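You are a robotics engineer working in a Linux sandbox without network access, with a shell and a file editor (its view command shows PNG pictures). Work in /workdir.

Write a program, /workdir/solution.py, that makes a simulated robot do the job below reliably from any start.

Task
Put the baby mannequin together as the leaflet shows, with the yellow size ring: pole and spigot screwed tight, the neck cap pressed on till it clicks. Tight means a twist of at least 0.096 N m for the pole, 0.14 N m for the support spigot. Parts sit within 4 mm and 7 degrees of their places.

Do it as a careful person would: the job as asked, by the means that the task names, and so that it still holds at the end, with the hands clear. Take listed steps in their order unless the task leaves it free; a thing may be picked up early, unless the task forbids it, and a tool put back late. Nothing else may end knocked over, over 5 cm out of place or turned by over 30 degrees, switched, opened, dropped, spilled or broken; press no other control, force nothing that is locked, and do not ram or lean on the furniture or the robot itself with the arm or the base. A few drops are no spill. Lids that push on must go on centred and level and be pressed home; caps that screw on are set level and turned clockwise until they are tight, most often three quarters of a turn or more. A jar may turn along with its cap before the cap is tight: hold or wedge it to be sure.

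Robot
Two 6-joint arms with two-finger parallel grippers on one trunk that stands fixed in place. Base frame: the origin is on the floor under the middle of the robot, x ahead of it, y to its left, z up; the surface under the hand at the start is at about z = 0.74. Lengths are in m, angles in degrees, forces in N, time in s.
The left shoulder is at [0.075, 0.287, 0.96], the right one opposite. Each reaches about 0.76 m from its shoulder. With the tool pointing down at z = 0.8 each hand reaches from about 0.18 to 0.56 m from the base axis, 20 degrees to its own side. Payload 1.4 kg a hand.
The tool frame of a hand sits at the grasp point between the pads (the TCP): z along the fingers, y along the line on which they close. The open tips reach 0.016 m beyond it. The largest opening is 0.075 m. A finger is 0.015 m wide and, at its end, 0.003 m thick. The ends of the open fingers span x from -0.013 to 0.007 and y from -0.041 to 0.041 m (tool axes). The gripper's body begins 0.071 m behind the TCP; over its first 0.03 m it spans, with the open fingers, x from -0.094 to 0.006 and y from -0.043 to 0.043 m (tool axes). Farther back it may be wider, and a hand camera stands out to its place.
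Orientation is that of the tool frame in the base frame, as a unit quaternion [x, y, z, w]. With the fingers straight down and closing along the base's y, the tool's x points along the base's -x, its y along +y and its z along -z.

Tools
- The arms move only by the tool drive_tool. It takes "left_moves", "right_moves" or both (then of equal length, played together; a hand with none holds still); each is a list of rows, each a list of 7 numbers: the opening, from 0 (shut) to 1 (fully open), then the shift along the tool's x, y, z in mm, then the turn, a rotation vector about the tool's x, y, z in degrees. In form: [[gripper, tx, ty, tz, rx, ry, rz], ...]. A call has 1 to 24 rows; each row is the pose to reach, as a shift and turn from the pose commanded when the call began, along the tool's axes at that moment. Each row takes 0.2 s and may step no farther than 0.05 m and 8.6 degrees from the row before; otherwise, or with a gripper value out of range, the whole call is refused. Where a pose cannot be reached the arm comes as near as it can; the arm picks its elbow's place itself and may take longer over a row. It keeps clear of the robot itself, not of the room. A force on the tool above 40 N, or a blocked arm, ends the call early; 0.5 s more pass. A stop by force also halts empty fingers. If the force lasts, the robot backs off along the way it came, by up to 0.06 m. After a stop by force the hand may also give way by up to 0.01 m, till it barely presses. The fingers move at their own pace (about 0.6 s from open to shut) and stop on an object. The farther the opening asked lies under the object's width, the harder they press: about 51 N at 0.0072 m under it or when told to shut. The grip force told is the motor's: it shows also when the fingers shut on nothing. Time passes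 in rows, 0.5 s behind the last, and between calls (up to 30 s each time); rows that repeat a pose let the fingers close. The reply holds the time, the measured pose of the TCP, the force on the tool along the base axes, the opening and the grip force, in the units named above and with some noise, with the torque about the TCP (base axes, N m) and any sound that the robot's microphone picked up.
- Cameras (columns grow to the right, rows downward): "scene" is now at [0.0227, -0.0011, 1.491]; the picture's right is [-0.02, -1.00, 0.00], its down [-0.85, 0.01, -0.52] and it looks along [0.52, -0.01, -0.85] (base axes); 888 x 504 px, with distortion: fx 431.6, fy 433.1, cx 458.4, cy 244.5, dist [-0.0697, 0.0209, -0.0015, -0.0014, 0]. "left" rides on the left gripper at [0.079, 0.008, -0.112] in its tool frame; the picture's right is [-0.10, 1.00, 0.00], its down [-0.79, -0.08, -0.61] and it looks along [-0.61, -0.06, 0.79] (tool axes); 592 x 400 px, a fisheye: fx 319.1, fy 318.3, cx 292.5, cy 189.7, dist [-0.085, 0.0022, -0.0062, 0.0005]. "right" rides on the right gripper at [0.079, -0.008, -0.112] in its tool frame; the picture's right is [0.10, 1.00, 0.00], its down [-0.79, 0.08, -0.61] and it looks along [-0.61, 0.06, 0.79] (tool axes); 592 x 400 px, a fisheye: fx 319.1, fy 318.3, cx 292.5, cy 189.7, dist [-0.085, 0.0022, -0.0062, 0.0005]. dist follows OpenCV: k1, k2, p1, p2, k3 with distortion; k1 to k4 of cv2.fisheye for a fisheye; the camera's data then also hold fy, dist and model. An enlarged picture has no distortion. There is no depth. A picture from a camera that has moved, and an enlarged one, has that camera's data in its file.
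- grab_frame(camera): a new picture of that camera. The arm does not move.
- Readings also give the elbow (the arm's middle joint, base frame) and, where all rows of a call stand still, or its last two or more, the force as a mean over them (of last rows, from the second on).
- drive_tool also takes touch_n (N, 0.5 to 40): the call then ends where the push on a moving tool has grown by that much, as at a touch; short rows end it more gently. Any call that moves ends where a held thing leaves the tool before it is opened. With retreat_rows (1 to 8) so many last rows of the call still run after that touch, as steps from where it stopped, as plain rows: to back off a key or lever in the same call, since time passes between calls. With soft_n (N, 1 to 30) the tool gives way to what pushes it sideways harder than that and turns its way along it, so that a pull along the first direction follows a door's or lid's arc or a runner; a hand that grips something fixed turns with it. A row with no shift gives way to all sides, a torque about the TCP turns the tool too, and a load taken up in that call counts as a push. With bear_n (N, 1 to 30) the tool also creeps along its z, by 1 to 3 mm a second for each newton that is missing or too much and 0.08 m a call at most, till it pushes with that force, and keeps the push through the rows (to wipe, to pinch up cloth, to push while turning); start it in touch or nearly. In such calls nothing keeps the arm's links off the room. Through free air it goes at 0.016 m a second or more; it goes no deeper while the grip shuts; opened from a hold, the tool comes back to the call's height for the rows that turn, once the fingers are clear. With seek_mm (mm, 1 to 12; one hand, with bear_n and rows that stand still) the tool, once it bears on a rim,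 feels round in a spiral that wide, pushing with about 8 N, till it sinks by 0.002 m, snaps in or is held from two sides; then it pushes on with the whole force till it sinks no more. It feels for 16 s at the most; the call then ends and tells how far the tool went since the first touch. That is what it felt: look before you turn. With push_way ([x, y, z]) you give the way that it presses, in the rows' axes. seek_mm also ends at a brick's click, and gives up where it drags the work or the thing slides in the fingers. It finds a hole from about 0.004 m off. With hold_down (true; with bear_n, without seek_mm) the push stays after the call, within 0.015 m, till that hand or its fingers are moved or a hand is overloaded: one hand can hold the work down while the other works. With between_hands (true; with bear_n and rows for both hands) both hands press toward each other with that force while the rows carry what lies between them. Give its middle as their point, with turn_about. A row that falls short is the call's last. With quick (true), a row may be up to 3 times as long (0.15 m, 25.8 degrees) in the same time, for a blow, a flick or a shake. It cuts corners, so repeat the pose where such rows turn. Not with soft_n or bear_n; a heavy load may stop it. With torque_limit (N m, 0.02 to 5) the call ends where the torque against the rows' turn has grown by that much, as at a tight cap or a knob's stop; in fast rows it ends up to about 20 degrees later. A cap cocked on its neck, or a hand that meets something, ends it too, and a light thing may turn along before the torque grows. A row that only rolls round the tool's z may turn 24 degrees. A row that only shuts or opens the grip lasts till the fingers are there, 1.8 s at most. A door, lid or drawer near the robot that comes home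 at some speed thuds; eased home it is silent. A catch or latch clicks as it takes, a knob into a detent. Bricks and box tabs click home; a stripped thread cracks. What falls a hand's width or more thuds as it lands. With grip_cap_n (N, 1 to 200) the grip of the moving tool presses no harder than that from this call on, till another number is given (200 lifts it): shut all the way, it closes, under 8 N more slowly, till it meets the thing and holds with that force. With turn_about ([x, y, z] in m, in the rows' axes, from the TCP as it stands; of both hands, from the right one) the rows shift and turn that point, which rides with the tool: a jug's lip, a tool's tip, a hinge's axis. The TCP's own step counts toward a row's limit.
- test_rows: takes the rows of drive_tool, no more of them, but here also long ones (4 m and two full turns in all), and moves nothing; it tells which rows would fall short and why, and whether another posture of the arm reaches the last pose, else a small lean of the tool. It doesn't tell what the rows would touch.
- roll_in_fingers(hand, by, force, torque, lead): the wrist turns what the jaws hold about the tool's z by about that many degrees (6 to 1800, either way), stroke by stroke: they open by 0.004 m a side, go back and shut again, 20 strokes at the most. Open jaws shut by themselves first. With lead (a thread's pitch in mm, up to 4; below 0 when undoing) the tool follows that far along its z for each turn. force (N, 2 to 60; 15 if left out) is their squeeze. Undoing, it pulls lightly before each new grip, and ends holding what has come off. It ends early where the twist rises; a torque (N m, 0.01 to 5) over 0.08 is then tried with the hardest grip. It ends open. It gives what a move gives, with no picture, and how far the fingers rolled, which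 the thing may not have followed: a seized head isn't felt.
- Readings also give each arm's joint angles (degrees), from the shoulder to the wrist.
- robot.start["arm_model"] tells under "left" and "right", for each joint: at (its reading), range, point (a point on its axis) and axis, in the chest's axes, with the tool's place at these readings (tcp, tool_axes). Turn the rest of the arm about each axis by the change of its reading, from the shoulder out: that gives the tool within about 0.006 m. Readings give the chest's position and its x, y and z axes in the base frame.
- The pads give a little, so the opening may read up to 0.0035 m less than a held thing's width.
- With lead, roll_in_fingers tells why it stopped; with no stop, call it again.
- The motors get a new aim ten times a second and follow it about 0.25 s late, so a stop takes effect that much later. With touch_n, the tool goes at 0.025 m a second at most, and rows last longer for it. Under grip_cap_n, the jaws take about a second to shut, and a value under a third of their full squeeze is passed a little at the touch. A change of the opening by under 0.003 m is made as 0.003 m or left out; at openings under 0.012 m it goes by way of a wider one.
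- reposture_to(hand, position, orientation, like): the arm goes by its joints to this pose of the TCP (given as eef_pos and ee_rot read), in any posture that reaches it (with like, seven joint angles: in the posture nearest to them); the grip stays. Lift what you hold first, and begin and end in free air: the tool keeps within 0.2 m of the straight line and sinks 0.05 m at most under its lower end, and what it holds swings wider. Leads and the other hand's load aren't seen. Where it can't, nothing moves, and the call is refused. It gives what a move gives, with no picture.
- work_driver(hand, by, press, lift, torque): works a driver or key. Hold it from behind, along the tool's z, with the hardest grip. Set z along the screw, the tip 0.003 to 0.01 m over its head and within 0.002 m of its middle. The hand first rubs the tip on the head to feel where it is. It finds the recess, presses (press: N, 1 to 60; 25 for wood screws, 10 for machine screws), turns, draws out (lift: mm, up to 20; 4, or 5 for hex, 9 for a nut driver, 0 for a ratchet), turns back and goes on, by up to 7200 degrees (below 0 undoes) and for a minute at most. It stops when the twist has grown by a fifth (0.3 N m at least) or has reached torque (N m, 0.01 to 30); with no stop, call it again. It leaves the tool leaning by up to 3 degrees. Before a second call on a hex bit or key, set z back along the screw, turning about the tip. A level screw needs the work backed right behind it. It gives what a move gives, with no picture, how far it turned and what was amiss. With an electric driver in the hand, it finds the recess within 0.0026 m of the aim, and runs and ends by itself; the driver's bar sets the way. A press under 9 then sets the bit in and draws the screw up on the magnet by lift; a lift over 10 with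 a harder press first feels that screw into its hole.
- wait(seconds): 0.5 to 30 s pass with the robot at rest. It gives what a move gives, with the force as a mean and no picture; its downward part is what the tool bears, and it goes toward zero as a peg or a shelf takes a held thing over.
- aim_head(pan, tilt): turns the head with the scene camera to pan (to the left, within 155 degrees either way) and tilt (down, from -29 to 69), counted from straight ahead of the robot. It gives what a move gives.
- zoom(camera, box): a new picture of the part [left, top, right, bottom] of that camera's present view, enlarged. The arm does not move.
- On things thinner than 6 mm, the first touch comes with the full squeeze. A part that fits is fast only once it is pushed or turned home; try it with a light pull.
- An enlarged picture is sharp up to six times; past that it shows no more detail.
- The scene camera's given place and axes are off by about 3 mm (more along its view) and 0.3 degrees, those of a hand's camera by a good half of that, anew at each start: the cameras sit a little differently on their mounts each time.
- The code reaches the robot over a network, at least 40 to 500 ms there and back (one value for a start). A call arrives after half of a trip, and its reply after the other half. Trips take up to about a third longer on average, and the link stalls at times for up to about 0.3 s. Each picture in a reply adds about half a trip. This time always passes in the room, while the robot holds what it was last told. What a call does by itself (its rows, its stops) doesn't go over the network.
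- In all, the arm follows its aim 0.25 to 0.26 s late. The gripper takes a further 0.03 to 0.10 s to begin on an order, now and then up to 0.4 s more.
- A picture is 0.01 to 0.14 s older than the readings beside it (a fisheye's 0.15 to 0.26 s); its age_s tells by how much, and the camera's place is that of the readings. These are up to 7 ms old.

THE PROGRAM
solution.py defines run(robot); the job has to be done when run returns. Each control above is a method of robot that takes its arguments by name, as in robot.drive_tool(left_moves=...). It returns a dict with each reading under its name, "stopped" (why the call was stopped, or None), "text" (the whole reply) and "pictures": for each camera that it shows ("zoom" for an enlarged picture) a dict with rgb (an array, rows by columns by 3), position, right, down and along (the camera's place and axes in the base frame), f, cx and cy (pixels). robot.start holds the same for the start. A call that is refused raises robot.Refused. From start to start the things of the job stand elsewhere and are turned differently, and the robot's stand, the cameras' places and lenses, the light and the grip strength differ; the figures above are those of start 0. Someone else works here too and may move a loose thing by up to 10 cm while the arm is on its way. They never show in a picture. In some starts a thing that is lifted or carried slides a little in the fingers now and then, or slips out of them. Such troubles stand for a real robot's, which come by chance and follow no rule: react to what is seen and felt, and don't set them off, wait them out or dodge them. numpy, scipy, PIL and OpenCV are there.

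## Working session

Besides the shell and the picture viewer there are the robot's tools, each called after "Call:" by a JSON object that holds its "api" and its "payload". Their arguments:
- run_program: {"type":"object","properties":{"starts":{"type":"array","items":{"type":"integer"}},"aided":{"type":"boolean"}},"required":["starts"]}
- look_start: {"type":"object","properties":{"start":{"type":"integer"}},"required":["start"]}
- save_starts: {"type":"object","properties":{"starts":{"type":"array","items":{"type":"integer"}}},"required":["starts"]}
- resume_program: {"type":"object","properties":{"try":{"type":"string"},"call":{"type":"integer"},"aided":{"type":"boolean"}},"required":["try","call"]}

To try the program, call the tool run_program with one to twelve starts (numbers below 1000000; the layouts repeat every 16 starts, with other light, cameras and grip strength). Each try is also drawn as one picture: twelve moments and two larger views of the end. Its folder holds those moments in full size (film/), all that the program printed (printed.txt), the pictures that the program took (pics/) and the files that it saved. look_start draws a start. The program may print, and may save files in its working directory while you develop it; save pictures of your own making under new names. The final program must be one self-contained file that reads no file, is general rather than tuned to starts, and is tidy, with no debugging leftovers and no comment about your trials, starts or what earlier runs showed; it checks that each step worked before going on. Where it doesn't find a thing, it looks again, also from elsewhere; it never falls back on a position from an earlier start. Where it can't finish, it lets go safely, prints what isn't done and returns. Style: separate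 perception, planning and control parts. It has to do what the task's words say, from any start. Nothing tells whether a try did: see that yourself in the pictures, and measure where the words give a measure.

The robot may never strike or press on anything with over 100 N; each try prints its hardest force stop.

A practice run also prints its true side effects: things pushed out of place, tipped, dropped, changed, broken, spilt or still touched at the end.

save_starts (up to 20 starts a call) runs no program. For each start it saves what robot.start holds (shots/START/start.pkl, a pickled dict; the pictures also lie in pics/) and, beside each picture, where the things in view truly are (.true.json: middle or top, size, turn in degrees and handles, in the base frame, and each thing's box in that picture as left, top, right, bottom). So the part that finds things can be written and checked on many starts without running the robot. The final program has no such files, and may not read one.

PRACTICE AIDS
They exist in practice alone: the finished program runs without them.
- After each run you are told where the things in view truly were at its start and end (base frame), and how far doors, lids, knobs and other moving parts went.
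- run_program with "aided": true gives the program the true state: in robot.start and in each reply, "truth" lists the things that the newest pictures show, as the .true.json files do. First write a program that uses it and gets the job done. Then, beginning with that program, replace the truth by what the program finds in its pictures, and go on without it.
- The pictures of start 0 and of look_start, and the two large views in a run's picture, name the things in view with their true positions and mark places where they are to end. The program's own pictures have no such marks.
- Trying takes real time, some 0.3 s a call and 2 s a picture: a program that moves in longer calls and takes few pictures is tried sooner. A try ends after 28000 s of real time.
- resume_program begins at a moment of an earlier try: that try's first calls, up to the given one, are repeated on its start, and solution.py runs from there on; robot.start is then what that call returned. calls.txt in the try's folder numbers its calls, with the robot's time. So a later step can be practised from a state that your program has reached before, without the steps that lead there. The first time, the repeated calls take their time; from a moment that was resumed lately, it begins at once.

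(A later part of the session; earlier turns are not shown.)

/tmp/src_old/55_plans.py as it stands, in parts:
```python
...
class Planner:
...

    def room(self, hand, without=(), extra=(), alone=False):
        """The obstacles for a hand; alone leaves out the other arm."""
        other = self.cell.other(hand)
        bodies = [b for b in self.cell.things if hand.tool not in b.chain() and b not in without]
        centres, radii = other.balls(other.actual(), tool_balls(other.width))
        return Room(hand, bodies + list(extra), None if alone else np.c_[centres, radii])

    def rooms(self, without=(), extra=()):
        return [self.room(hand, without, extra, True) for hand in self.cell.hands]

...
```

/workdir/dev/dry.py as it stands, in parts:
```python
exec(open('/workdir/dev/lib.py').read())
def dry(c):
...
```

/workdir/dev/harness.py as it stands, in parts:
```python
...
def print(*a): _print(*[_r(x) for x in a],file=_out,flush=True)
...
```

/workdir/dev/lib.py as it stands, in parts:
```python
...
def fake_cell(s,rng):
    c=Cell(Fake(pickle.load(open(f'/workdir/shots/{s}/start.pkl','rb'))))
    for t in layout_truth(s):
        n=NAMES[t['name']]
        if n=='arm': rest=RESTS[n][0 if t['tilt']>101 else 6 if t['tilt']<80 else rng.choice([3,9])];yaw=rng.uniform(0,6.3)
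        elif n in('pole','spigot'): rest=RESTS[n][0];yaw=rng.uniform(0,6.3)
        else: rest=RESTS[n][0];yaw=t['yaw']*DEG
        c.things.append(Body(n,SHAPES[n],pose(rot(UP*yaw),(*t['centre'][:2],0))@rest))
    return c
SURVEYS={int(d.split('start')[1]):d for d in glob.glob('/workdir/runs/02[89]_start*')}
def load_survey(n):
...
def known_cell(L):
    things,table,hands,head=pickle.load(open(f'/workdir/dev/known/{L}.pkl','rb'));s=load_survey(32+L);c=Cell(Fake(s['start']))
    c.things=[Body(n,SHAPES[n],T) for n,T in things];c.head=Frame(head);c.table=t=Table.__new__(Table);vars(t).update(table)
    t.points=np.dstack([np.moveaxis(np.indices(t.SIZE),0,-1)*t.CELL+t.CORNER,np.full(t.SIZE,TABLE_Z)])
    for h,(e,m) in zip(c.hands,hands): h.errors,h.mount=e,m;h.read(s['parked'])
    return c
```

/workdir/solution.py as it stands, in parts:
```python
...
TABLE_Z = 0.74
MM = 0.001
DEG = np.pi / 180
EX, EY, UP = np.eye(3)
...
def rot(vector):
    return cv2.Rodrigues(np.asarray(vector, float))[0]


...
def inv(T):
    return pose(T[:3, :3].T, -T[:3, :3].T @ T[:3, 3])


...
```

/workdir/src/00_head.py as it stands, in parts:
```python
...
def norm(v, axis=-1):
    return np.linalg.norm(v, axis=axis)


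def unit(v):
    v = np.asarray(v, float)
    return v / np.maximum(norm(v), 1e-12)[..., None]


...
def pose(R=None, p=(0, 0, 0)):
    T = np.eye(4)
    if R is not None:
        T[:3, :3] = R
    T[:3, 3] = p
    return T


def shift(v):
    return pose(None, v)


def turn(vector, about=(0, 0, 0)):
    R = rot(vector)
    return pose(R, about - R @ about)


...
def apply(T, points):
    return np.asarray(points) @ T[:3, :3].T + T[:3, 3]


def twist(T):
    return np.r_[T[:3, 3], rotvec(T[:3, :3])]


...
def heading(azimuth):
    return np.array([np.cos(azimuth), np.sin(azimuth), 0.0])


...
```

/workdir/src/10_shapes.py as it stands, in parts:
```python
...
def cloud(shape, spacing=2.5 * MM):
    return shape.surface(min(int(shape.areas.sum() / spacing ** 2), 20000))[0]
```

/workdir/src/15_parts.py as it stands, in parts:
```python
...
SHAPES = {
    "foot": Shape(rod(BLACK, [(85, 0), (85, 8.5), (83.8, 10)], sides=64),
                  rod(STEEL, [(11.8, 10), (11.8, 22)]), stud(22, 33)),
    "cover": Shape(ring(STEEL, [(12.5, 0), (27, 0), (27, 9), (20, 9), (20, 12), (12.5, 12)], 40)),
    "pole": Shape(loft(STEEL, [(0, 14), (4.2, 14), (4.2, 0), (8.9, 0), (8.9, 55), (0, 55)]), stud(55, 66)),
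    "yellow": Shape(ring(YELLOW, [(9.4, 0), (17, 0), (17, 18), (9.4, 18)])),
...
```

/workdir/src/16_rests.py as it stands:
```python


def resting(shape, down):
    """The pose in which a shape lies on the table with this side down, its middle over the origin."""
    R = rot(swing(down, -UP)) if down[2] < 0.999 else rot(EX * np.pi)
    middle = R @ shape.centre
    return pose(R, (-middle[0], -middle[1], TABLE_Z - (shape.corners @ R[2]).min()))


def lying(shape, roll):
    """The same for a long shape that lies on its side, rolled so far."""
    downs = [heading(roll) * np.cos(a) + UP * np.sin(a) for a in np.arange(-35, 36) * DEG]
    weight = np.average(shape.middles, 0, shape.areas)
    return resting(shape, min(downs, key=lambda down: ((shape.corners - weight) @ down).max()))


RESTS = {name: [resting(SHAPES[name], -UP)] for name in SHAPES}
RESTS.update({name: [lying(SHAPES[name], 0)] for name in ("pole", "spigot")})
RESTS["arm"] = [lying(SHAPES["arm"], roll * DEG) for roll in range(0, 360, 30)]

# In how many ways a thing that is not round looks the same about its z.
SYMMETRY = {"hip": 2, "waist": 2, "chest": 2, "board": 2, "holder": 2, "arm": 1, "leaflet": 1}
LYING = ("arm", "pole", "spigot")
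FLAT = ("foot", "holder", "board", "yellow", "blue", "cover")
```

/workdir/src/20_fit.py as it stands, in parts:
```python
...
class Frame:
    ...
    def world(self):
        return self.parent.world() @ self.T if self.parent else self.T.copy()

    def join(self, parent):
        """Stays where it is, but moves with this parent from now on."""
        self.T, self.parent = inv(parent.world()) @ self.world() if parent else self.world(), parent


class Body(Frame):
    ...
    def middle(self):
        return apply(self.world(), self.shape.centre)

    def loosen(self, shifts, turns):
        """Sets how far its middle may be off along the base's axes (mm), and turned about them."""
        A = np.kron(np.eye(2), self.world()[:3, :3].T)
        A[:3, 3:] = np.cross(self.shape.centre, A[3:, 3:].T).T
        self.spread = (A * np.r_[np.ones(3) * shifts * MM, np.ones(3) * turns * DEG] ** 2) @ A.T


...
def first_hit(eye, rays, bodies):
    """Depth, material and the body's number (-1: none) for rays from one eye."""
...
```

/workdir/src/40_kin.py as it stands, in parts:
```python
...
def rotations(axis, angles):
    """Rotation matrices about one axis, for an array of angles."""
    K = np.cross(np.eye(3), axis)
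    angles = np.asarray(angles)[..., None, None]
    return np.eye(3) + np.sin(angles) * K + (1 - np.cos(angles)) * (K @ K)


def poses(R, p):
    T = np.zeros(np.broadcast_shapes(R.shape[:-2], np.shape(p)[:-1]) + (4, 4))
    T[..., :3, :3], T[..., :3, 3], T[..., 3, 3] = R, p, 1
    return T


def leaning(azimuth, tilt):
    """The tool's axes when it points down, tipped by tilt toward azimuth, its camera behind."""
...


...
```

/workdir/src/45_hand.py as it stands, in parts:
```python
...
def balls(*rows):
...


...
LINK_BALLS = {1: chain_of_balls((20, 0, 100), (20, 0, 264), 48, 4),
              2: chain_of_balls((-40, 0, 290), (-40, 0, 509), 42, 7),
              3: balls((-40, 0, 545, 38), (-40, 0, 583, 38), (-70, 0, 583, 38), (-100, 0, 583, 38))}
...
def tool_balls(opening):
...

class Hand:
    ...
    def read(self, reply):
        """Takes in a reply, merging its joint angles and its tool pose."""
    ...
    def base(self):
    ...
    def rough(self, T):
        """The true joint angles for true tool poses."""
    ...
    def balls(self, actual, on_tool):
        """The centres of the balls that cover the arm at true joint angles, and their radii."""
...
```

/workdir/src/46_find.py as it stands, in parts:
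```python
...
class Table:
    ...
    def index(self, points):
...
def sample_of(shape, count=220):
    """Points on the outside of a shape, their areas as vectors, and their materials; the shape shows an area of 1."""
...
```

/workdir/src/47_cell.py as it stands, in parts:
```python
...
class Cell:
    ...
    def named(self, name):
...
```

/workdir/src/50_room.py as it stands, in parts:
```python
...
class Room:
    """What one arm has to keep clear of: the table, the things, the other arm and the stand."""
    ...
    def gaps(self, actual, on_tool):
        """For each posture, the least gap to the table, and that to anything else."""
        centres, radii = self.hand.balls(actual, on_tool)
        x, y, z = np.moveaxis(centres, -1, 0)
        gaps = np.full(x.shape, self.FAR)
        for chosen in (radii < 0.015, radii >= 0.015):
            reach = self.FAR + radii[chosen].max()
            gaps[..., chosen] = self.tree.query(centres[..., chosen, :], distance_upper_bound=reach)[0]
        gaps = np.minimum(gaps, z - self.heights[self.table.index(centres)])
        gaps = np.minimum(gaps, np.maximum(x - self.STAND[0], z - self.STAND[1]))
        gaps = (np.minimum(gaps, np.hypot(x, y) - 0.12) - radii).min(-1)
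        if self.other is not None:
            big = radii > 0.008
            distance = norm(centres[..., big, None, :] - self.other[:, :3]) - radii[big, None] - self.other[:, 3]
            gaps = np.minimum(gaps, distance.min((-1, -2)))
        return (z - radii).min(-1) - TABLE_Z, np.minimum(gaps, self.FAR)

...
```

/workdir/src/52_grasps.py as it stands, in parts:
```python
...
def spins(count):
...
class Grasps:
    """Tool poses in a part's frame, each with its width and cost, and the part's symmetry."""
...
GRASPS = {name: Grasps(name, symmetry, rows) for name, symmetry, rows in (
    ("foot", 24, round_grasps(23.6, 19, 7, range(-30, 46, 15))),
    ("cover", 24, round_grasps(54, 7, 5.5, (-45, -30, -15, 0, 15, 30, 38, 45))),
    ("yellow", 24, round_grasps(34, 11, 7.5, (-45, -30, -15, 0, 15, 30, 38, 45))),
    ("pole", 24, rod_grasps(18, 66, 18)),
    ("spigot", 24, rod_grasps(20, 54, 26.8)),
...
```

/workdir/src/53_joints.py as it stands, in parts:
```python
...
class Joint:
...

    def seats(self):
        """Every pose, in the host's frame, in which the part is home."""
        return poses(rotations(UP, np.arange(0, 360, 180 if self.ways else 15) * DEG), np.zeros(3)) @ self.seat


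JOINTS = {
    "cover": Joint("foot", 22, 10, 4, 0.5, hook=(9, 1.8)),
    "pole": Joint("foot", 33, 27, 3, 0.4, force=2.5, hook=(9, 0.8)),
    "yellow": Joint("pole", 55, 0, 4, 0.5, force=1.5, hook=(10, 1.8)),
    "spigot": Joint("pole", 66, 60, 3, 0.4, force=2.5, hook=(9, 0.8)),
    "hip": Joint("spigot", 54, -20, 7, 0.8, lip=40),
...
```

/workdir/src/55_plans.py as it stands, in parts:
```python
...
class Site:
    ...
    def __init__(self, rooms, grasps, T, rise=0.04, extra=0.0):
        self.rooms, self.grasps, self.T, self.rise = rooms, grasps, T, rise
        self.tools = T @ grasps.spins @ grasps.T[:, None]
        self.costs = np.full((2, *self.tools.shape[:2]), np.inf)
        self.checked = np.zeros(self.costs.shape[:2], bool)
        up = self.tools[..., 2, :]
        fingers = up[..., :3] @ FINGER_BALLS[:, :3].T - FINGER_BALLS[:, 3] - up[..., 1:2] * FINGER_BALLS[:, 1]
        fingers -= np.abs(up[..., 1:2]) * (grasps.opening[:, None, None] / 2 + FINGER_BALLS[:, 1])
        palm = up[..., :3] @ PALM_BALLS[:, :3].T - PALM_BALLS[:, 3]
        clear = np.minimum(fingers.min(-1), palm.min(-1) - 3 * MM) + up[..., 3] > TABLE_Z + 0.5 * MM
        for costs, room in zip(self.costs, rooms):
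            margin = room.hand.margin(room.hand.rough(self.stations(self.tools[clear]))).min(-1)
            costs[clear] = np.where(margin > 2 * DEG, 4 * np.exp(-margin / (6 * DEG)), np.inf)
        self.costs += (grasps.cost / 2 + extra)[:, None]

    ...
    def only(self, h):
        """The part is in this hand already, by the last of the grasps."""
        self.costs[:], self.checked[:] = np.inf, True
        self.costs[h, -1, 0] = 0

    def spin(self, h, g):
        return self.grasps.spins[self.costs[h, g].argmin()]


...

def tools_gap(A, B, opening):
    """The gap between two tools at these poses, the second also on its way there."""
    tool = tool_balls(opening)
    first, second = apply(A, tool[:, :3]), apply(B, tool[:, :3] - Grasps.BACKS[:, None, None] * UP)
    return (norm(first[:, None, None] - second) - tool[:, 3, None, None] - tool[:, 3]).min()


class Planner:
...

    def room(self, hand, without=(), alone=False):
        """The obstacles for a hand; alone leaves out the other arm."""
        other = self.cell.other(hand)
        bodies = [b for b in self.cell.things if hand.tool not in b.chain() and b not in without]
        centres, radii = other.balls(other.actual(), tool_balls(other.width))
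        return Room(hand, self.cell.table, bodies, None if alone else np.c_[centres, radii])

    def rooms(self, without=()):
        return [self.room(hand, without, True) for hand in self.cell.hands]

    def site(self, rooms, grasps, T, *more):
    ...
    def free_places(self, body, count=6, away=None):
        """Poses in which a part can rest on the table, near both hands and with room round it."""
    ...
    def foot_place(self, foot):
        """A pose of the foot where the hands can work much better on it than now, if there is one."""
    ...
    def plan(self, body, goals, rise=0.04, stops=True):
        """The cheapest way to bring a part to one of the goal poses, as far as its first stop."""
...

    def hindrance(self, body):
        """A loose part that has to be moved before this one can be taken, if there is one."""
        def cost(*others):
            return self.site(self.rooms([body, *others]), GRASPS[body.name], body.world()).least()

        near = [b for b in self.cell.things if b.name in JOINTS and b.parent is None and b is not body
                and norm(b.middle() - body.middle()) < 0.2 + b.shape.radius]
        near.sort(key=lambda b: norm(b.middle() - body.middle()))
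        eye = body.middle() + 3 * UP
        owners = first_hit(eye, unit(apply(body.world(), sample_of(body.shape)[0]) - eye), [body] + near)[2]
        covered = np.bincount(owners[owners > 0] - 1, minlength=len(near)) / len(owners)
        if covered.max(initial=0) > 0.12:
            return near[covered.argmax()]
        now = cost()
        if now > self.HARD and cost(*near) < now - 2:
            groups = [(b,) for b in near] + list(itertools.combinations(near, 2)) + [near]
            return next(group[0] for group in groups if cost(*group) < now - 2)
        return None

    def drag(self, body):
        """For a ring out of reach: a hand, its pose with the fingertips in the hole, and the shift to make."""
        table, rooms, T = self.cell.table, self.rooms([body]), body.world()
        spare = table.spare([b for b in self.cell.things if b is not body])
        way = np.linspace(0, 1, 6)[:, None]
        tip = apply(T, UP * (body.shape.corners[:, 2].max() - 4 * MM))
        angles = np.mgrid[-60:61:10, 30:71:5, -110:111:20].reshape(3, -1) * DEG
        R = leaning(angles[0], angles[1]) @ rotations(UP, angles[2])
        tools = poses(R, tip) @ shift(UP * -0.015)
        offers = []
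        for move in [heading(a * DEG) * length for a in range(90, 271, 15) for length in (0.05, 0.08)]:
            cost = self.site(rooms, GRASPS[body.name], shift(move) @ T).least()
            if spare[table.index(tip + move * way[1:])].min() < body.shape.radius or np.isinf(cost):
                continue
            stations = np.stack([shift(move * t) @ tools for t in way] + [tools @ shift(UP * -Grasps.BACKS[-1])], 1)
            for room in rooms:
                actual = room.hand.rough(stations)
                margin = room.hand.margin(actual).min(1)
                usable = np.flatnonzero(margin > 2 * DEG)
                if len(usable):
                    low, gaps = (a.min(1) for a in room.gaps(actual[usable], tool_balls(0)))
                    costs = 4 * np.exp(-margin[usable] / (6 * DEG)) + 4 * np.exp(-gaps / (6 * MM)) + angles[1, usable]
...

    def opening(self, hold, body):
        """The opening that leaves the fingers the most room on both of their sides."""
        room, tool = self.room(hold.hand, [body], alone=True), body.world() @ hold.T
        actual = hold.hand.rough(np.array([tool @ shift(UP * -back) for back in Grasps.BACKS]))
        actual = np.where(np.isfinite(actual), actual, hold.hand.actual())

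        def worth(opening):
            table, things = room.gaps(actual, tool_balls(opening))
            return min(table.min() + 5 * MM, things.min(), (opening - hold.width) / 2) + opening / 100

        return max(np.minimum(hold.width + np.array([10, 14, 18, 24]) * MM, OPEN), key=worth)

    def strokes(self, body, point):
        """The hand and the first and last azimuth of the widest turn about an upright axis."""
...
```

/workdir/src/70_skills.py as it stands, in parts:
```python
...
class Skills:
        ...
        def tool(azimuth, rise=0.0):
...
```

```bash
cd /workdir && python - <<'E'
def sub(path,a,b,count=1):
    s=open(path).read();assert a in s,(path,a);open(path,'w').write(s.replace(a,b,count))
P='src/55_plans.py'
sub(P,'''        self.tools = T @ grasps.spins @ grasps.T[:, None]
''','''        lies = len(grasps.spins) > 2 and abs(T[2, 2]) < 0.9
        self.spins = turn(UP * np.arctan2(T[2, 1], T[2, 0]) * lies) @ grasps.spins
        self.tools = T @ self.spins @ grasps.T[:, None]
''')
sub(P,'''        self.costs[h, -1, 0] = 0
''','''        self.costs[h, -1, 0], self.spins = 0, [np.eye(4)]
''')
sub(P,"return self.grasps.spins[self.costs[h, g].argmin()]","return self.spins[self.costs[h, g].argmin()]")
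sub('src/20_fit.py','''    def loosen(self''','''    def lowest(self):
        return apply(self.world(), self.shape.corners)[:, 2].min()

    def surface(self):
        """Comes up out of the table, where a fit has left it too low."""
        if self.parent is None:
            self.T = shift(UP * max(TABLE_Z - self.lowest(), 0)) @ self.T

    def loosen(self''')
sub('dev/lib.py',"    return c\nE" if False else "    for h,(e,m) in zip","    for b in c.things: b.surface()\n    for h,(e,m) in zip")
s=open(P).read()
a=s.index('    def hindrance');b=s.index('    def opening')
s=s[:a]+'''    def hindrance(self, body):
        """A loose part that has to be moved before this one can be taken, if there is one."""
        def cost(*others):
            least = self.site(self.rooms([body, *others]), GRASPS[body.name], body.world()).least()
            return self.HARD if np.isinf(least) and self.drag(body, others) else least

        near = [b for b in self.cell.things if b.name in JOINTS and b.parent is None and b is not body
                and norm(b.middle() - body.middle()) < 0.2 + b.shape.radius]
        near.sort(key=lambda b: norm(b.middle() - body.middle()))
        eye = body.middle() + 3 * UP
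        owners = first_hit(eye, unit(apply(body.world(), sample_of(body.shape)[0]) - eye), [body] + near)[2]
        covered = np.bincount(owners[owners > 0] - 1, minlength=len(near)) / len(owners)
        if covered.max(initial=0) > 0.12:
            return near[covered.argmax()]
        now = cost()
        if now > self.HARD and cost(*near) < now - 2:
            groups = [(b,) for b in near] + list(itertools.combinations(near, 2)) + [near]
            return next(group[0] for group in groups if cost(*group) < now - 2)
        return None

    def drag(self, body, without=()):
        """For a ring out of reach: a hand, its pose with the fingertips in the hole, and the shift to make."""
        if body.name not in RINGS:
            return None
        table, rooms, T = self.cell.table, self.rooms([body, *without]), body.world()
        spare = table.spare([b for b in self.cell.things if b not in (body, *without)])
        way = np.linspace(0, 1, 6)[:, None]
        tip = apply(T, UP * (body.shape.corners[:, 2].max() - 4 * MM))
        angles = np.mgrid[-60:61:15, 30:71:5, -110:111:20].reshape(3, -1) * DEG
        tools = poses(leaning(angles[0], angles[1]) @ rotations(UP, angles[2]), tip) @ shift(UP * -0.015)
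        moves = [heading(a * DEG) * length for a in range(90, 271, 15) for length in (0.05, 0.08, 0.11)]
        moves = [move for move in moves if spare[table.index(tip + move * way[1:])].min() > body.shape.radius]
        costs = np.array([self.site(rooms, GRASPS[body.name], shift(move) @ T).least() + 8 * norm(move) for move in moves])
        for i in np.argsort(costs)[:np.isfinite(costs).sum()]:
            stations = np.stack([*(shift(moves[i] * t) @ tools for t in way), tools @ shift(UP * -Grasps.BACKS[-1])], 1)
            for room in rooms:
                actual = room.hand.rough(stations)
                margin = room.hand.margin(actual).min(1)
                usable = np.flatnonzero(margin > 2 * DEG)
                low, gaps = (a.min(1) for a in room.gaps(actual[usable], tool_balls(0)))
                worth = np.minimum(gaps / (6 * MM), margin[usable] / (5 * DEG)).clip(0, 3) - 2 * angles[1, usable]
                worth[np.minimum(gaps, low) < 3 * MM] = -np.inf
                if np.isfinite(worth).any():
                    return room.hand, tools[usable[worth.argmax()]], moves[i]
        return None

'''+s[b:]
open(P,'w').write(s)
sub('src/16_rests.py','FLAT = ','RINGS = ("cover", "yellow")\nFLAT = ')
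E
export OMP_NUM_THREADS=1 OPENBLAS_NUM_THREADS=1; time (timeout 550 python dev/dry.py 4 6 7 9 > /tmp/d1.txt 2>&1 & timeout 550 python dev/dry.py 8 11 14 15 > /tmp/d2.txt 2>&1; wait); cat /tmp/d1.txt /tmp/d2.txt
```

```text
4 foot [0.496 0.133]->[0.441 0.138] 0.1L r[0.43, 0.58] | cover ***FAIL src inf (10s) | pole 5.7L, 0.3L sl235 | yellow 1.0L | spigot 1.8L sl235 | hip 0.4L | waist 0.4L | chest 1.1L | arm 3.7LR | arm 8.8RL | neck 5.3R, 1.5L | cap 5.1R, 1.6L
6 foot [0.506 0.154]->[0.396 0.164] 0.1L r[0.36, 0.58] | cover 2.6L | pole 2.7R sl235 | yellow 1.9L | spigot 3.0L sl235 | hip 0.3L | waist 0.4L | chest 0.9L | arm 3.7RL | arm ***FAIL src inf | neck 2.8L | cap 4.8R, 1.3L
7 foot [0.562 0.176]->[0.482 0.126] 0.3L r[0.46, 0.59] | cover 3.1R | pole 2.8L sl235 | yellow drag r [-0.035 -0.035] t60 2.2R | spigot 1.2L sl85 | hip 0.5L | waist 0.6L | chest 1.3L | arm 4.9RL | arm ***FAIL src inf | neck 5.1R, 1.6L | cap 5.3R, 1.7L
9 foot [0.507 0.054]->[0.467 0.174] 0.3L r[0.43, 0.62] | cover 4.6L | pole 6.3R, 0.1L sl235 | yellow 1.0L | spigot 0.4L sl235 | hip 0.4L | waist 4.2L, 0.4L | chest 1.1L | arm 0.4R | arm 9.5R, 5.6L | neck 1.6L | cap 5.1R, 1.5L
8 foot [0.482 0.012]->[0.427 0.057] 0.2L r[0.43, 0.51] | cover drag l [-0.069  0.04 ] t55 3.8L | pole 0.2L sl235 | yellow 1.3R | spigot 4.7R sl235 | hip 0.4L | waist 0.6L | chest 1.1L | arm 0.1R | arm missing | neck 3.0R | cap 2.4R
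11 r[0.43, 0.46] | cover 2.4R | pole 3.3R sl235 | yellow 1.1R | spigot 0.2R sl235 | hip 0.5L | waist 1.1L | chest 1.1L | arm 7.1RL | arm 14.8R, 10.2L, 4.7L | neck 1.6R | cap 1.6R
14 r[0.42, 0.61] | cover 3.2R | pole 0.5R sl235 | yellow 1.9R | spigot ***FAIL src inf sl235 | hip 0.3L | waist 1.5L | chest 1.0L | arm 3.0R | arm 17.1R, 7.5RL (8s) | neck 1.4L | cap 3.1L
15 foot [0.455 0.018]->[ 0.39  -0.017] 0.2L r[0.47, 0.43] | cover 4.1R | pole 4.3R, 0.2L sr235 | yellow 1.0R | spigot 0.2R sr235 | hip 0.6L | waist 0.8L | chest 1.3L | arm 7.2RLR | arm 11.0L, 0.7L | neck 1.4R | cap 1.5R
real	0m41.096s
user	1m15.343s
sys	0m0.309s
```

```bash
cd /workdir && python - <<'E'
def sub(path,a,b,count=1):
    s=open(path).read();assert a in s,(path,a);open(path,'w').write(s.replace(a,b,count))
P='src/55_plans.py'
s=open(P).read()
a=s.index('    def hindrance');b=s.index('    def opening')
s=s[:a]+'''    def effort(self, body, rooms, T=None):
        """What it costs to take a part where it lies, or in another pose."""
        return self.site(rooms, GRASPS[body.name], body.world() if T is None else T).least()

    def later_rooms(self, body):
        """The obstacles as they will be when it is this part's turn."""
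        ghosts, hosts = [], {b.name: b for b in self.cell.things if b.parent or b.name == "foot"}
        earlier = [name for name in ORDER[:ORDER.index(body.name)] if name not in hosts and name != "arm"]
        for name in earlier:
            hosts[name] = Body(name, SHAPES[name], seats(name, hosts[JOINTS[name].host])[0])
            ghosts.append(hosts[name])
        return self.rooms([body] + [b for b in self.cell.things if b.name in earlier], ghosts)

    def hindrance(self, body):
        """A loose part that has to be moved before this one can be taken, if there is one."""
        near = [b for b in self.cell.things if b.name in JOINTS and b.parent is None and b is not body
                and norm(b.middle() - body.middle()) < 0.2 + b.shape.radius]
        near.sort(key=lambda b: norm(b.middle() - body.middle()))
        eye = body.middle() + 3 * UP
        owners = first_hit(eye, unit(apply(body.world(), sample_of(body.shape)[0]) - eye), [body] + near)[2]
        covered = np.bincount(owners[owners > 0] - 1, minlength=len(near)) / len(owners)
        if covered.max(initial=0) > 0.12:
            return near[covered.argmax()]
        now = self.effort(body, self.rooms([body]))
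        tests = [lambda group: self.effort(body, self.rooms([body, *group])) < now - 2] * bool(now > self.HARD)
        if np.isinf(now) and not (tests[0](near) or self.nudge(body)):
            tests.append(lambda group: self.nudge(body, group))
        for helps in tests:
            if near and helps(near):
                groups = [[b] for b in near] + list(itertools.combinations(near, 2)) + [near]
                return next(group[0] for group in groups if helps(group))
        return None

    def nudge(self, body, without=()):
        """For a part that no hand can take: how shut fingers can shove it to where one can."""
        table, rooms, T = self.cell.table, self.rooms([body, *without]), body.world()
        spare = table.spare([b for b in self.cell.things if b not in (body, *without)])
        points = apply(T, sample_of(body.shape)[0])
        points = points[spare[table.index(points)] > 6 * MM]
        moves = [heading(a * DEG) * length for a in range(60, 301, 15) for length in (0.04, 0.07, 0.1)]
        moves = [m for m in moves if spare[table.index(points + m * Nudge.WAY[:, None, None])].min(initial=1) > 0]
        costs = np.array([self.effort(body, rooms, shift(m) @ T) + 15 * norm(m) for m in moves])
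        for i in np.argsort(costs)[:np.isfinite(costs).sum()]:
            best = max((Nudge(room, body, moves[i], tip) for room in rooms for tip in Nudge.tips(body, moves[i])),
                       key=lambda nudge: nudge.worth)
            if np.isfinite(best.worth):
                return best
        return None

'''+s[b:]
s=s.replace('''def tools_gap(''','''class Nudge:
    """The best pose from which shut fingers, their tips at a given point, shove a part by so much."""
    WAY = np.linspace(0, 1, 6)
    ANGLES = np.mgrid[-60:61:15, 10:71:7.5, -110:111:22].reshape(3, -1) * DEG
    TIP = UP * 0.015

    def __init__(self, room, body, move, tip):
        self.hand, self.worth = hand, _ = room.hand, -np.inf
        self.inside = norm((tip - body.middle())[:2]) < MM
        self.move = move + unit(move) * 6 * MM
        tools = poses(leaning(*self.ANGLES[:2]) @ rotations(UP, self.ANGLES[2]), tip) @ shift(-self.TIP)
        stations = [tools @ shift(UP * -Grasps.BACKS[-1])] + [shift(self.move * t) @ tools for t in self.WAY]
        actual = hand.rough(np.stack(stations, 1))
        margin = hand.margin(actual).min(1)
        usable = np.flatnonzero(margin > 2 * DEG)
        if not self.inside:
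            own = Room(hand, room.table, [body]).gaps(actual[usable, :2], tool_balls(0))[1]
            usable = usable[(own.min(1) > 3 * MM) & (own[:, 1] < 9 * MM)]
        low, gaps = (a.min(1) for a in room.gaps(actual[usable], tool_balls(0)))
        worth = np.minimum(gaps / (6 * MM), margin[usable] / (5 * DEG)).clip(0, 3) - 2 * self.ANGLES[1, usable]
        worth[np.minimum(gaps, low + MM) < 3 * MM] = -np.inf
        if len(usable):
            self.worth, self.tool = worth.max() + self.inside, tools[usable[worth.argmax()]]

    @staticmethod
    def tips(body, move):
        """Where the tips may begin: in a ring's hole, or behind the part."""
        points, way, middle = apply(body.world(), cloud(body.shape)), unit(move), body.middle()
        if body.name in RINGS:
            return [np.r_[middle[:2], points[:, 2].max() - 4 * MM]]
        behind = ((middle - points) @ way)[np.abs((points - middle) @ np.cross(UP, way)) < 8 * MM].max()
        return [middle - way * (behind + more * MM) - UP * 3 * MM for more in (9, 16, 26)]


def tools_gap(''')
s=s.replace('''    def room(self, hand, without=(), alone=False):''','''    def room(self, hand, without=(), extra=(), alone=False):''').replace('''and b not in without]
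        centres''','''and b not in without] + list(extra)
        centres''').replace('''    def rooms(self, without=()):
        return [self.room(hand, without, True)''','''    def rooms(self, without=(), extra=()):
        return [self.room(hand, without, extra, True)''')
open(P,'w').write(s)
s=open('src/53_joints.py').read()
a=s.index('\n    def seats');b=s.index('\n\nJOINTS')
s=s[:a]+s[b:]+'''ORDER = tuple(JOINTS)


def seats(name, host):
    """The poses in which a part is home on its host; the hip is to face the robot."""
    T = host.world() @ (spins(2) if name == "arm" else spins(1)) @ JOINTS[name].seat
    return poses(rot(UP * np.pi / 2), T[:, :3, 3]) if name == "hip" else T
'''
open('src/53_joints.py','w').write(s)
E
cat > dev/dry.py <<'E'
exec(open('/workdir/dev/lib.py').read())
def dry(c):
    p=Planner(c);N=lambda n:c.named(n)[0];out=[]
    def bring(b,goals,rise=.04,stops=True,depth=0):
        for k in range(7):
            o=p.hindrance(b) if depth<2 else None
            if o:
                out.append(f'[aside {o.name}');ok=aside(o,b.middle(),depth+1);out.append(']')
                if ok: continue
            pl=p.plan(b,goals,rise,stops)
            if pl.goal is None:
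                d=p.nudge(b)
                if d is None: out.append(f'***FAIL src {p.effort(b,p.rooms([b])):.1f}');return False
                out.append(f'nudge {d.hand.name[0]} {d.move[:2]} t{np.degrees(np.arccos(-d.tool[2,2])):.0f}');b.T=shift(d.move-unit(d.move)*.006)@b.T;continue
            out.append(f'{pl.cost:.1f}'+''.join(m.hand.name[0].upper() for m in pl.holds)+('' if pl.final else ','));b.T=pl.goal
            if pl.final: return True
        out.append('***LOOP')
    def aside(b,away,depth=0):
        rooms=p.later_rooms(b);places=p.free_places(b,6,away);good=[T for T in places if p.effort(b,rooms,T)<2.5]
        ok=bring(b,good or places,.04,False,depth);out.append(f'{len(good)}/{len(places)} {b.middle()[:2]}');return ok
    f=N('foot');T=p.foot_place(f)
    if T is not None: out.append(f'foot {T[:2,3]}');bring(f,[T],.04,False)
    out.append(f'r{[round(float(norm((f.T-h.base())[:2,3])),2) for h in c.hands]}')
    for n in ('cover','pole','yellow','spigot','hip','waist','chest','arm','arm','neck','cap'):
        t=time.time()
        if n=='hip':
            for b in [b for b in c.things if b.name in ORDER[5:]]:
                e=p.effort(b,p.later_rooms(b))
                if e>p.HARD and p.effort(b,p.rooms([b]))<e-2: out.append(f'[early {b.name}');aside(b,None);out.append(']')
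        bs=[b for b in c.named(n) if b.parent is None];j=JOINTS[n];host=N(j.host)
        if not bs: out.append(f'| {n} missing');continue
        b=bs[0];goals=[x for x in seats(n,host) if not any(o.parent and np.allclose(o.world(),x) for o in c.named(n))]
        out.append('| '+n);ok=bring(b,goals,j.travel+(.075 if n=='hip' else .02))
        b.T=min(goals,key=lambda x:norm(twist(inv(x)@b.T)));b.join(host)
        if n in('pole','spigot'):
            b.T=shift(-UP*.005)@b.T;h,a,z=p.strokes(b,apply(b.world(),(0,0,.04)));out.append(f's{h.name[0]}{(a-z)/DEG:.0f}')
        if time.time()-t>8: out.append(f'({time.time()-t:.0f}s)')
    return ' '.join(out)
if __name__=='__main__':
    for L in map(int,sys.argv[1:]): print(L,dry(known_cell(L)),flush=True)
E
export OMP_NUM_THREADS=1 OPENBLAS_NUM_THREADS=1; time (timeout 550 python dev/dry.py 4 6 7  > /tmp/d1.txt 2>&1 & timeout 550 python dev/dry.py 1 8 14 > /tmp/d2.txt 2>&1; wait); cat /tmp/d1.txt /tmp/d2.txt
```

```text
4 foot [0.441 0.138] 0.1L r[0.43, 0.58] | cover ***FAIL src inf | pole 5.7L, 0.3L sl235 | yellow 1.0L | spigot 1.8L sl235 | hip 0.4L | waist 0.4L | chest 1.1L | arm 3.7LR | arm 8.8RL | neck 5.3R, 1.5L | cap 5.1R, 1.6L
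6 foot [0.396 0.164] 0.1L r[0.36, 0.58] | cover 2.6L | pole 2.7R sl235 | yellow 1.9L | spigot 3.0L sl235 | hip 0.3L | waist 0.4L | chest 0.9L | arm 3.7RL | arm nudge r [-0.012  0.044] t63 9.4RL (15s) | neck 2.8L | cap 4.8R, 1.3L
7 foot [0.482 0.126] 0.3L r[0.46, 0.59] | cover 3.1R | pole 2.8L sl235 | yellow nudge r [-0.033 -0.033] t63 2.4R | spigot 1.2L sl85 [early arm 2.9R 221/230 [ 0.54 -0.39] ] | hip 0.5L (12s) | waist 0.6L | chest 1.3L | arm 4.9RL | arm 5.2RL | neck 5.1R, 1.6L | cap 5.3R, 1.7L
1 r[0.4, 0.55] | cover 2.3L | pole 7.1R, 0.0R sl235 | yellow [aside arm 0.1R 277/277 [ 0.41 -0.41] ] 2.2R | spigot 3.2R sl235 [early waist 0.3L 58/66 [0.34 0.48] ] | hip 0.4L | waist 0.3L | chest 1.0L | arm 5.9LR | arm 3.9RL | neck 1.6L | cap 5.1R, 1.5L
8 foot [0.427 0.057] 0.2L r[0.43, 0.51] | cover nudge l [-0.066  0.038] t55 3.9L | pole 0.2L sl235 | yellow 1.3R | spigot 4.7R sl235 | hip 0.4L | waist 0.6L | chest 1.1L | arm 0.1R | arm missing | neck 3.0R | cap 2.4R
14 r[0.42, 0.61] | cover 3.2R | pole 0.5R sl235 | yellow 1.9R | spigot [aside arm 0.1L 210/210 [0.36 0.35] ] [aside arm 1.9R 202/202 [ 0.43 -0.36] ] nudge r [ 0.023 -0.04 ] t48 8.1R, 0.1R sl235 (123s) | hip 0.3L | waist 1.5L | chest 1.0L | arm 2.5L | arm 7.2RL | neck 1.4L | cap 3.1L
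real	2m24.438s
user	3m13.350s
sys	0m2.427s
```

```bash
cd /workdir && export OMP_NUM_THREADS=1 OPENBLAS_NUM_THREADS=1 && cat > /tmp/e.py <<'E'
exec(open('/workdir/dev/lib.py').read())
for L,name,ft in((4,'cover',(.441,.138)),(14,'spigot',None)):
    c=known_cell(L);p=Planner(c);b=c.named(name)[0]
    if ft: c.named('foot')[0].T[:2,3]=ft
    print(b.middle(),[(o.name,o.middle()) for o in c.things if norm(o.middle()-b.middle())<.2])
    rooms=p.rooms([b]);T=b.world()
    for a in range(120,241,30):
      for l in (.04,.07):
        m=heading(a*DEG)*l;msg=f'{a} {l} {p.effort(b,rooms,shift(m)@T):.1f}'
        for room in rooms:
          for tip in Nudge.tips(b,m):
            h=room.hand;tools=poses(leaning(*Nudge.ANGLES[:2])@rotations(UP,Nudge.ANGLES[2]),tip)@shift(-Nudge.TIP)
            q=h.rough(tools);u=h.margin(q)>2*DEG;low,g=room.gaps(q[u],tool_balls(0));own=Room(h,c.table,[b]).gaps(q[u],tool_balls(0))[1]
            msg+=f' | {u.sum()} {(low>.002).sum()} {((low>.002)&(g>.003)).sum()} {((low>.002)&(g>.003)&(own>.003)).sum()} {Nudge(room,b,m,tip).worth:.1f}'
        print(msg)
E
python /tmp/e.py | sed 's/array//g'
```

```text
[0.736 0.044 0.746] [('cover', ([0.736, 0.044, 0.746])), ('spigot', ([0.695, 0.106, 0.753]))]
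120 0.04 inf | 67 19 0 0 -inf | 9 0 0 0 -inf
120 0.07 inf | 67 19 0 0 -inf | 9 0 0 0 -inf
150 0.04 inf | 67 19 0 0 -inf | 9 0 0 0 -inf
150 0.07 inf | 67 19 0 0 -inf | 9 0 0 0 -inf
180 0.04 inf | 67 19 0 0 -inf | 9 0 0 0 -inf
180 0.07 1.6 | 67 19 0 0 -inf | 9 0 0 0 -inf
210 0.04 inf | 67 19 0 0 -inf | 9 0 0 0 -inf
210 0.07 inf | 67 19 0 0 -inf | 9 0 0 0 -inf
240 0.04 inf | 67 19 0 0 -inf | 9 0 0 0 -inf
240 0.07 inf | 67 19 0 0 -inf | 9 0 0 0 -inf
[ 0.67  -0.047  0.753] [('waist', ([0.699, 0.129, 0.787])), ('holder', ([ 0.562, -0.106,  0.818])), ('arm', ([ 0.549, -0.04 ,  0.766])), ('spigot', ([ 0.67 , -0.047,  0.753])), ('arm', ([ 0.685, -0.187,  0.763]))]
120 0.04 inf | 77 22 0 0 -inf | 63 19 0 0 -inf | 38 9 0 0 -inf | 254 135 1 1 -inf | 251 134 1 1 -inf | 247 131 1 1 -inf
120 0.07 inf | 77 22 0 0 -inf | 63 19 0 0 -inf | 38 9 0 0 -inf | 254 135 1 1 -inf | 251 134 1 1 -inf | 247 131 1 1 -inf
150 0.04 3.1 | 101 36 0 0 -inf | 78 22 0 0 -inf | 49 16 0 0 -inf | 226 112 1 0 -inf | 217 108 0 0 -inf | 194 91 0 0 -inf
150 0.07 inf | 101 36 0 0 -inf | 78 22 0 0 -inf | 49 16 0 0 -inf | 226 112 1 0 -inf | 217 108 0 0 -inf | 194 91 0 0 -inf
180 0.04 inf | 121 47 0 0 -inf | 105 39 0 0 -inf | 80 24 0 0 -inf | 216 107 0 0 -inf | 203 99 0 0 -inf | 176 79 0 0 -inf
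180 0.07 inf | 121 47 0 0 -inf | 105 39 0 0 -inf | 80 24 0 0 -inf | 216 107 0 0 -inf | 203 99 0 0 -inf | 176 79 0 0 -inf
210 0.04 inf | 127 51 0 0 -inf | 121 46 0 0 -inf | 106 39 0 0 -inf | 196 93 0 0 -inf | 175 79 0 0 -inf | 150 60 0 0 -inf
210 0.07 inf | 127 51 0 0 -inf | 121 46 0 0 -inf | 106 39 0 0 -inf | 196 93 0 0 -inf | 175 79 0 0 -inf | 150 60 0 0 -inf
240 0.04 inf | 168 73 0 0 -inf | 167 73 1 1 -inf | 166 72 1 1 -inf | 181 84 0 0 -inf | 170 75 0 0 -inf | 143 57 0 0 -inf
240 0.07 inf | 168 73 0 0 -inf | 167 73 1 1 -inf | 166 72 1 1 -inf | 181 84 0 0 -inf | 170 75 0 0 -inf | 143 57 0 0 -inf
```

```bash
cd /workdir && export OMP_NUM_THREADS=1 OPENBLAS_NUM_THREADS=1 && cat > /tmp/e.py <<'E'
exec(open('/workdir/dev/lib.py').read())
for L,name,ft,wo,m in((4,'cover',(.441,.138),['spigot'],heading(np.pi)*.07),(14,'spigot',None,[],heading(150*DEG)*.04)):
    c=known_cell(L);p=Planner(c);b=c.named(name)[0]
    if ft: c.named('foot')[0].T[:2,3]=ft
    room=p.rooms([b]+[c.named(n)[0] for n in wo])[0];h=room.hand;tip=Nudge.tips(b,m)[0]
    tools=poses(leaning(*Nudge.ANGLES[:2])@rotations(UP,Nudge.ANGLES[2]),tip)@shift(-Nudge.TIP)
    q=h.rough(tools);u=np.flatnonzero(h.margin(q)>2*DEG);low,g=room.gaps(q[u],tool_balls(0))
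    for i in u[low>.002][::2]:
        cen,r=h.balls(q[i],tool_balls(0));d=room.tree.query(cen)[0]-r;k=d.argmin()
        print(Nudge.ANGLES[:,i]/DEG,q[i]/DEG//1,d.min().round(3),k,cen[k],r[k],room.gaps(q[i],tool_balls(0))[1].round(3))
E
python /tmp/e.py | sed 's/array//g'
```

```text
[-45.  55.  88.] [  18.   87.   34.    7.   68. -104.] 0.091 12 [0.6   0.117 0.853] 0.038 -0.006
[-45.   62.5  88. ] [  17.   84.   46.  -11.   66. -101.] 0.069 12 [0.591 0.126 0.833] 0.038 -0.001
[-30.  55. 110.] [  22.   84.   43.   -3.   83. -115.] 0.072 12 [0.579 0.087 0.84 ] 0.038 -0.001
[-30.   62.5  66. ] [ 22.  84.  44. -11.  82. -70.] 0.081 12 [0.583 0.085 0.848] 0.038 -0.001
[ -15.   55. -110.] [ 18.  85.  42.  -2.  92. 111.] 0.076 12 [0.594 0.124 0.84 ] 0.038 -0.002
[-15.  55. 110.] [  26.   90.   30.    4.   98. -104.] 0.071 98 [ 0.634 -0.004  0.76 ] 0.012 -0.012
[-15.   62.5 -66. ] [ 18.  85.  42. -10.  92.  67.] 0.06 26 [0.588 0.005 0.779] 0.022 -0.002
[-15.   62.5  88. ] [ 26.  89.  37.  -8.  99. -83.] 0.063 15 [ 0.616 -0.005  0.774] 0.019 -0.009
[  0.   62.5 -88. ] [ 22.  84.  48. -13. 109.  98.] 0.053 26 [ 0.617 -0.039  0.806] 0.022 -0.0
[ 15.   62.5 -88. ] [ 26.  89.  34.   1. 125. 110.] 0.051 26 [ 0.643 -0.067  0.806] 0.022 -0.01
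[-60.  55.  66.] [ 26.  86.  32.  11.  62. -87.] -0.012 30 [0.673 0.076 0.812] 0.014 -0.012
[-60.   62.5  66. ] [ 25.  82.  47.  -7.  59. -84.] -0.013 18 [ 0.601 -0.003  0.791] 0.019 -0.013
[-45.   47.5  88. ] [ 30.  86.  30.  17.  79. -98.] -0.012 18 [ 0.595 -0.026  0.8  ] 0.019 -0.012
[-45.  55.  66.] [ 30.  82.  41.   2.  77. -75.] -0.021 26 [0.656 0.084 0.798] 0.022 -0.021
[-45.   62.5 -88. ] [21. 91. 32. -4. 69. 76.] -0.017 16 [0.684 0.058 0.8  ] 0.019 -0.017
[-45.   62.5  66. ] [ 29.  80.  53. -15.  76. -73.] -0.021 26 [0.653 0.088 0.781] 0.022 -0.021
[ -30.    47.5 -110. ] [ 25.  86.  33.  13.  86. 107.] -0.011 26 [ 0.586 -0.088  0.86 ] 0.022 -0.011
[ -30.   55. -110.] [ 25.  82.  48.  -6.  86. 107.] -0.018 23 [ 0.606 -0.008  0.785] 0.019 -0.018
[-30.  55. -66.] [25. 86. 34.  5. 86. 63.] -0.009 26 [ 0.545 -0.062  0.798] 0.022 -0.009
[-30.  55.  88.] [ 34.  83.  42.  -1.  93. -86.] -0.015 18 [ 0.585 -0.049  0.788] 0.019 -0.015
[-30.   62.5 -88. ] [ 25.  82.  52. -17.  85.  86.] -0.015 23 [0.609 0.002 0.774] 0.019 -0.015
[-30.   62.5  66. ] [ 33.  82.  49. -13.  93. -64.] -0.01 15 [ 0.576 -0.086  0.803] 0.019 -0.01
[-15.   47.5 -88. ] [29. 86. 30. 17. 99. 97.] -0.019 26 [ 0.576 -0.114  0.837] 0.022 -0.019
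[-15.  55. -66.] [ 29.  82.  41.   2. 101.  74.] -0.02 26 [ 0.55  -0.1    0.798] 0.022 -0.02
[-15.   62.5 -88. ] [ 29.  80.  57. -19. 102.  95.] -0.014 26 [ 0.557 -0.109  0.808] 0.022 -0.014
[-15.   62.5  66. ] [ 37.  91.  29.  -1. 109. -55.] -0.029 14 [ 0.558 -0.077  0.901] 0.038 -0.029
[  0.  55. -88.] [ 33.  83.  42.   5. 116. 109.] -0.016 20 [ 0.594 -0.015  0.788] 0.019 -0.016
[  0.   62.5 -88. ] [ 34.  82.  51. -11. 119. 105.] -0.017 24 [ 0.578 -0.016  0.811] 0.036000000000000004 -0.017
```

```bash
cd /workdir && python - <<'E'
def sub(path,a,b,count=1):
    s=open(path).read();assert a in s,(path,a);open(path,'w').write(s.replace(a,b,count))
sub('src/50_room.py','''        gaps = np.minimum(gaps, np.maximum(x - self.STAND[0], z - self.STAND[1]))
        gaps = (np.minimum(gaps, np.hypot(x, y) - 0.12) - radii).min(-1)
''','''        stand = np.minimum(np.maximum(x - self.STAND[0], z - self.STAND[1]), np.hypot(x, y) - 0.12)
        stand[..., :len(LINK_BALLS[1])] = np.inf
        gaps = (np.minimum(gaps, stand) - radii).min(-1)
''')
E
export OMP_NUM_THREADS=1 OPENBLAS_NUM_THREADS=1; time (timeout 550 python dev/dry.py 0 1 2 3 4 5 6 7 > /tmp/d1.txt 2>&1 & timeout 550 python dev/dry.py 8 9 10 11 12 13 14 15 > /tmp/d2.txt 2>&1; wait); cat /tmp/d1.txt /tmp/d2.txt | sed 's/ | hip 0..L | waist [01]..L | chest [01]..L//'
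```

```text
0 foot [ 0.388 -0.012] 0.1R r[0.45, 0.43] | cover 2.3R | pole 0.6R sr235 | yellow 1.0R | spigot 5.5R, 0.1L sr235 | arm 1.3L | arm 9.2RLR | neck 1.4R | cap 1.5R
1 r[0.4, 0.55] | cover 2.3L | pole 7.1R, 0.0R sl235 | yellow [aside arm 0.1R 277/277 [ 0.41 -0.41] ] 2.2R | spigot 3.2R sl235 [early waist 0.3L 58/66 [0.34 0.48] ] | arm 5.9LR | arm 3.9RL | neck 1.5L | cap 5.0R, 1.4L
2 foot [0.472 0.127] 0.1L r[0.43, 0.59] | cover 2.4L | pole 0.4L sl230 | yellow 1.3L | spigot 2.7R sl230 | arm 7.8RLR | arm 4.6RL | neck 5.0R, 1.4L | cap 5.6R, 1.5L
3 r[0.44, 0.64] | cover 2.2L | pole 0.4R sl235 | yellow 1.5L | spigot 1.8L sl235 | arm 3.1LR | arm 5.8RL | neck 8.5R, 1.5L | cap 1.6L
4 foot [0.441 0.138] 0.1L r[0.43, 0.58] | cover nudge l [-0.102  0.027] t63 3.6L | pole 5.7L, 0.3L sl235 | yellow 1.0L | spigot 1.8L sl235 | arm 3.7LR | arm 8.8RL | neck 5.3R, 1.5L | cap 5.1R, 1.6L
5 foot [0.463 0.122] 0.1L r[0.43, 0.57] | cover 2.3L | pole 1.0L sl235 | yellow 2.2L | spigot 6.2R, 0.1R sl235 | arm 3.4RL | arm 0.4R | neck 6.9R, 1.7L | cap 5.3R, 1.7L
6 foot [0.396 0.164] 0.1L r[0.36, 0.58] | cover 2.6L | pole 2.6R sl235 | yellow 1.9L | spigot 3.0L sl235 | arm 3.7RL | arm nudge r [-0.02   0.073] t63 7.8RL | neck 2.5L | cap 4.8R, 1.3L
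7 foot [0.482 0.126] 0.3L r[0.46, 0.59] | cover 3.1R | pole 2.8L sl235 | yellow nudge r [-0.033 -0.033] t70 2.4R | spigot 1.2L sl85 [early arm 2.9R 221/230 [ 0.54 -0.39] ] | hip 0.5L (12s) | waist 0.6L | chest 1.3L | arm 4.9RL | arm 5.2RL | neck 5.1R, 1.6L | cap 5.3R, 1.7L
8 foot [0.427 0.057] 0.2L r[0.43, 0.51] | cover nudge l [-0.066  0.038] t63 3.9L | pole 0.2L sl235 | yellow 1.3R | spigot 4.6R sl235 | arm 0.1R | arm missing | neck 3.0R | cap 2.4R
9 foot [0.467 0.174] 0.3L r[0.43, 0.62] | cover 4.5L | pole 6.3R, 0.1L sl235 | yellow 1.0L | spigot 0.4L sl235 | hip 0.4L | waist 4.2L, 0.4L | chest 1.1L | arm 0.4R | arm 9.4R, 5.5L | neck 1.6L | cap 5.1R, 1.5L
10 foot [0.41  0.092] 0.1L r[0.41, 0.52] | cover 2.8L | pole 1.8R sl230 | yellow 2.8R | spigot 5.0R, 0.2R sl230 | arm 5.6RL | arm 10.0RL | neck 5.9R, 2.4L | cap 3.1R
11 r[0.43, 0.46] | cover 2.4R | pole 3.3R sl235 | yellow 1.1R | spigot 0.2R sl235 | arm 7.1RL | arm 14.8R, 10.2L, 4.7L | neck 1.6R | cap 1.6R
12 foot [0.485 0.18 ] 0.1L r[0.43, 0.63] | cover 2.3L | pole [aside arm 0.4R 141/142 [ 0.39 -0.36] ] 0.9R sl230 | yellow 1.4L | spigot 0.6L sl230 | hip 0.3L | waist 4.1L, 0.4L | chest 1.1L | arm 6.8RL | arm 8.8RL | neck 1.5L | cap 5.2R, 1.5L
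13 foot [0.474 0.161] 0.3L r[0.43, 0.62] | cover 2.3L | pole 0.5L sl195 | yellow 1.7L | spigot 5.0R, 0.2L sl230 | arm 7.3R, 0.4R | arm 7.2RL | neck 1.5L | cap 5.2R, 1.6L
14 r[0.42, 0.61] | cover 3.2R | pole 0.5R sl235 | yellow 1.9R | spigot [aside arm 0.1L 210/210 [0.36 0.35] ] [aside arm 1.9R 202/202 [ 0.43 -0.36] ] nudge l [ 0.023 -0.04 ] t55 8.1R, 0.1R sl235 (120s) | arm 2.5L | arm 7.2RL | neck 1.4L | cap 3.1L
15 foot [ 0.39  -0.017] 0.2L r[0.47, 0.43] | cover 4.1R | pole 2.9R sr235 | yellow 1.0R | spigot 0.2R sr235 | arm 7.2RLR | arm 11.0L, 0.7L | neck 1.4R | cap 1.5R
real	3m3.044s
user	4m13.100s
sys	0m2.836s
```

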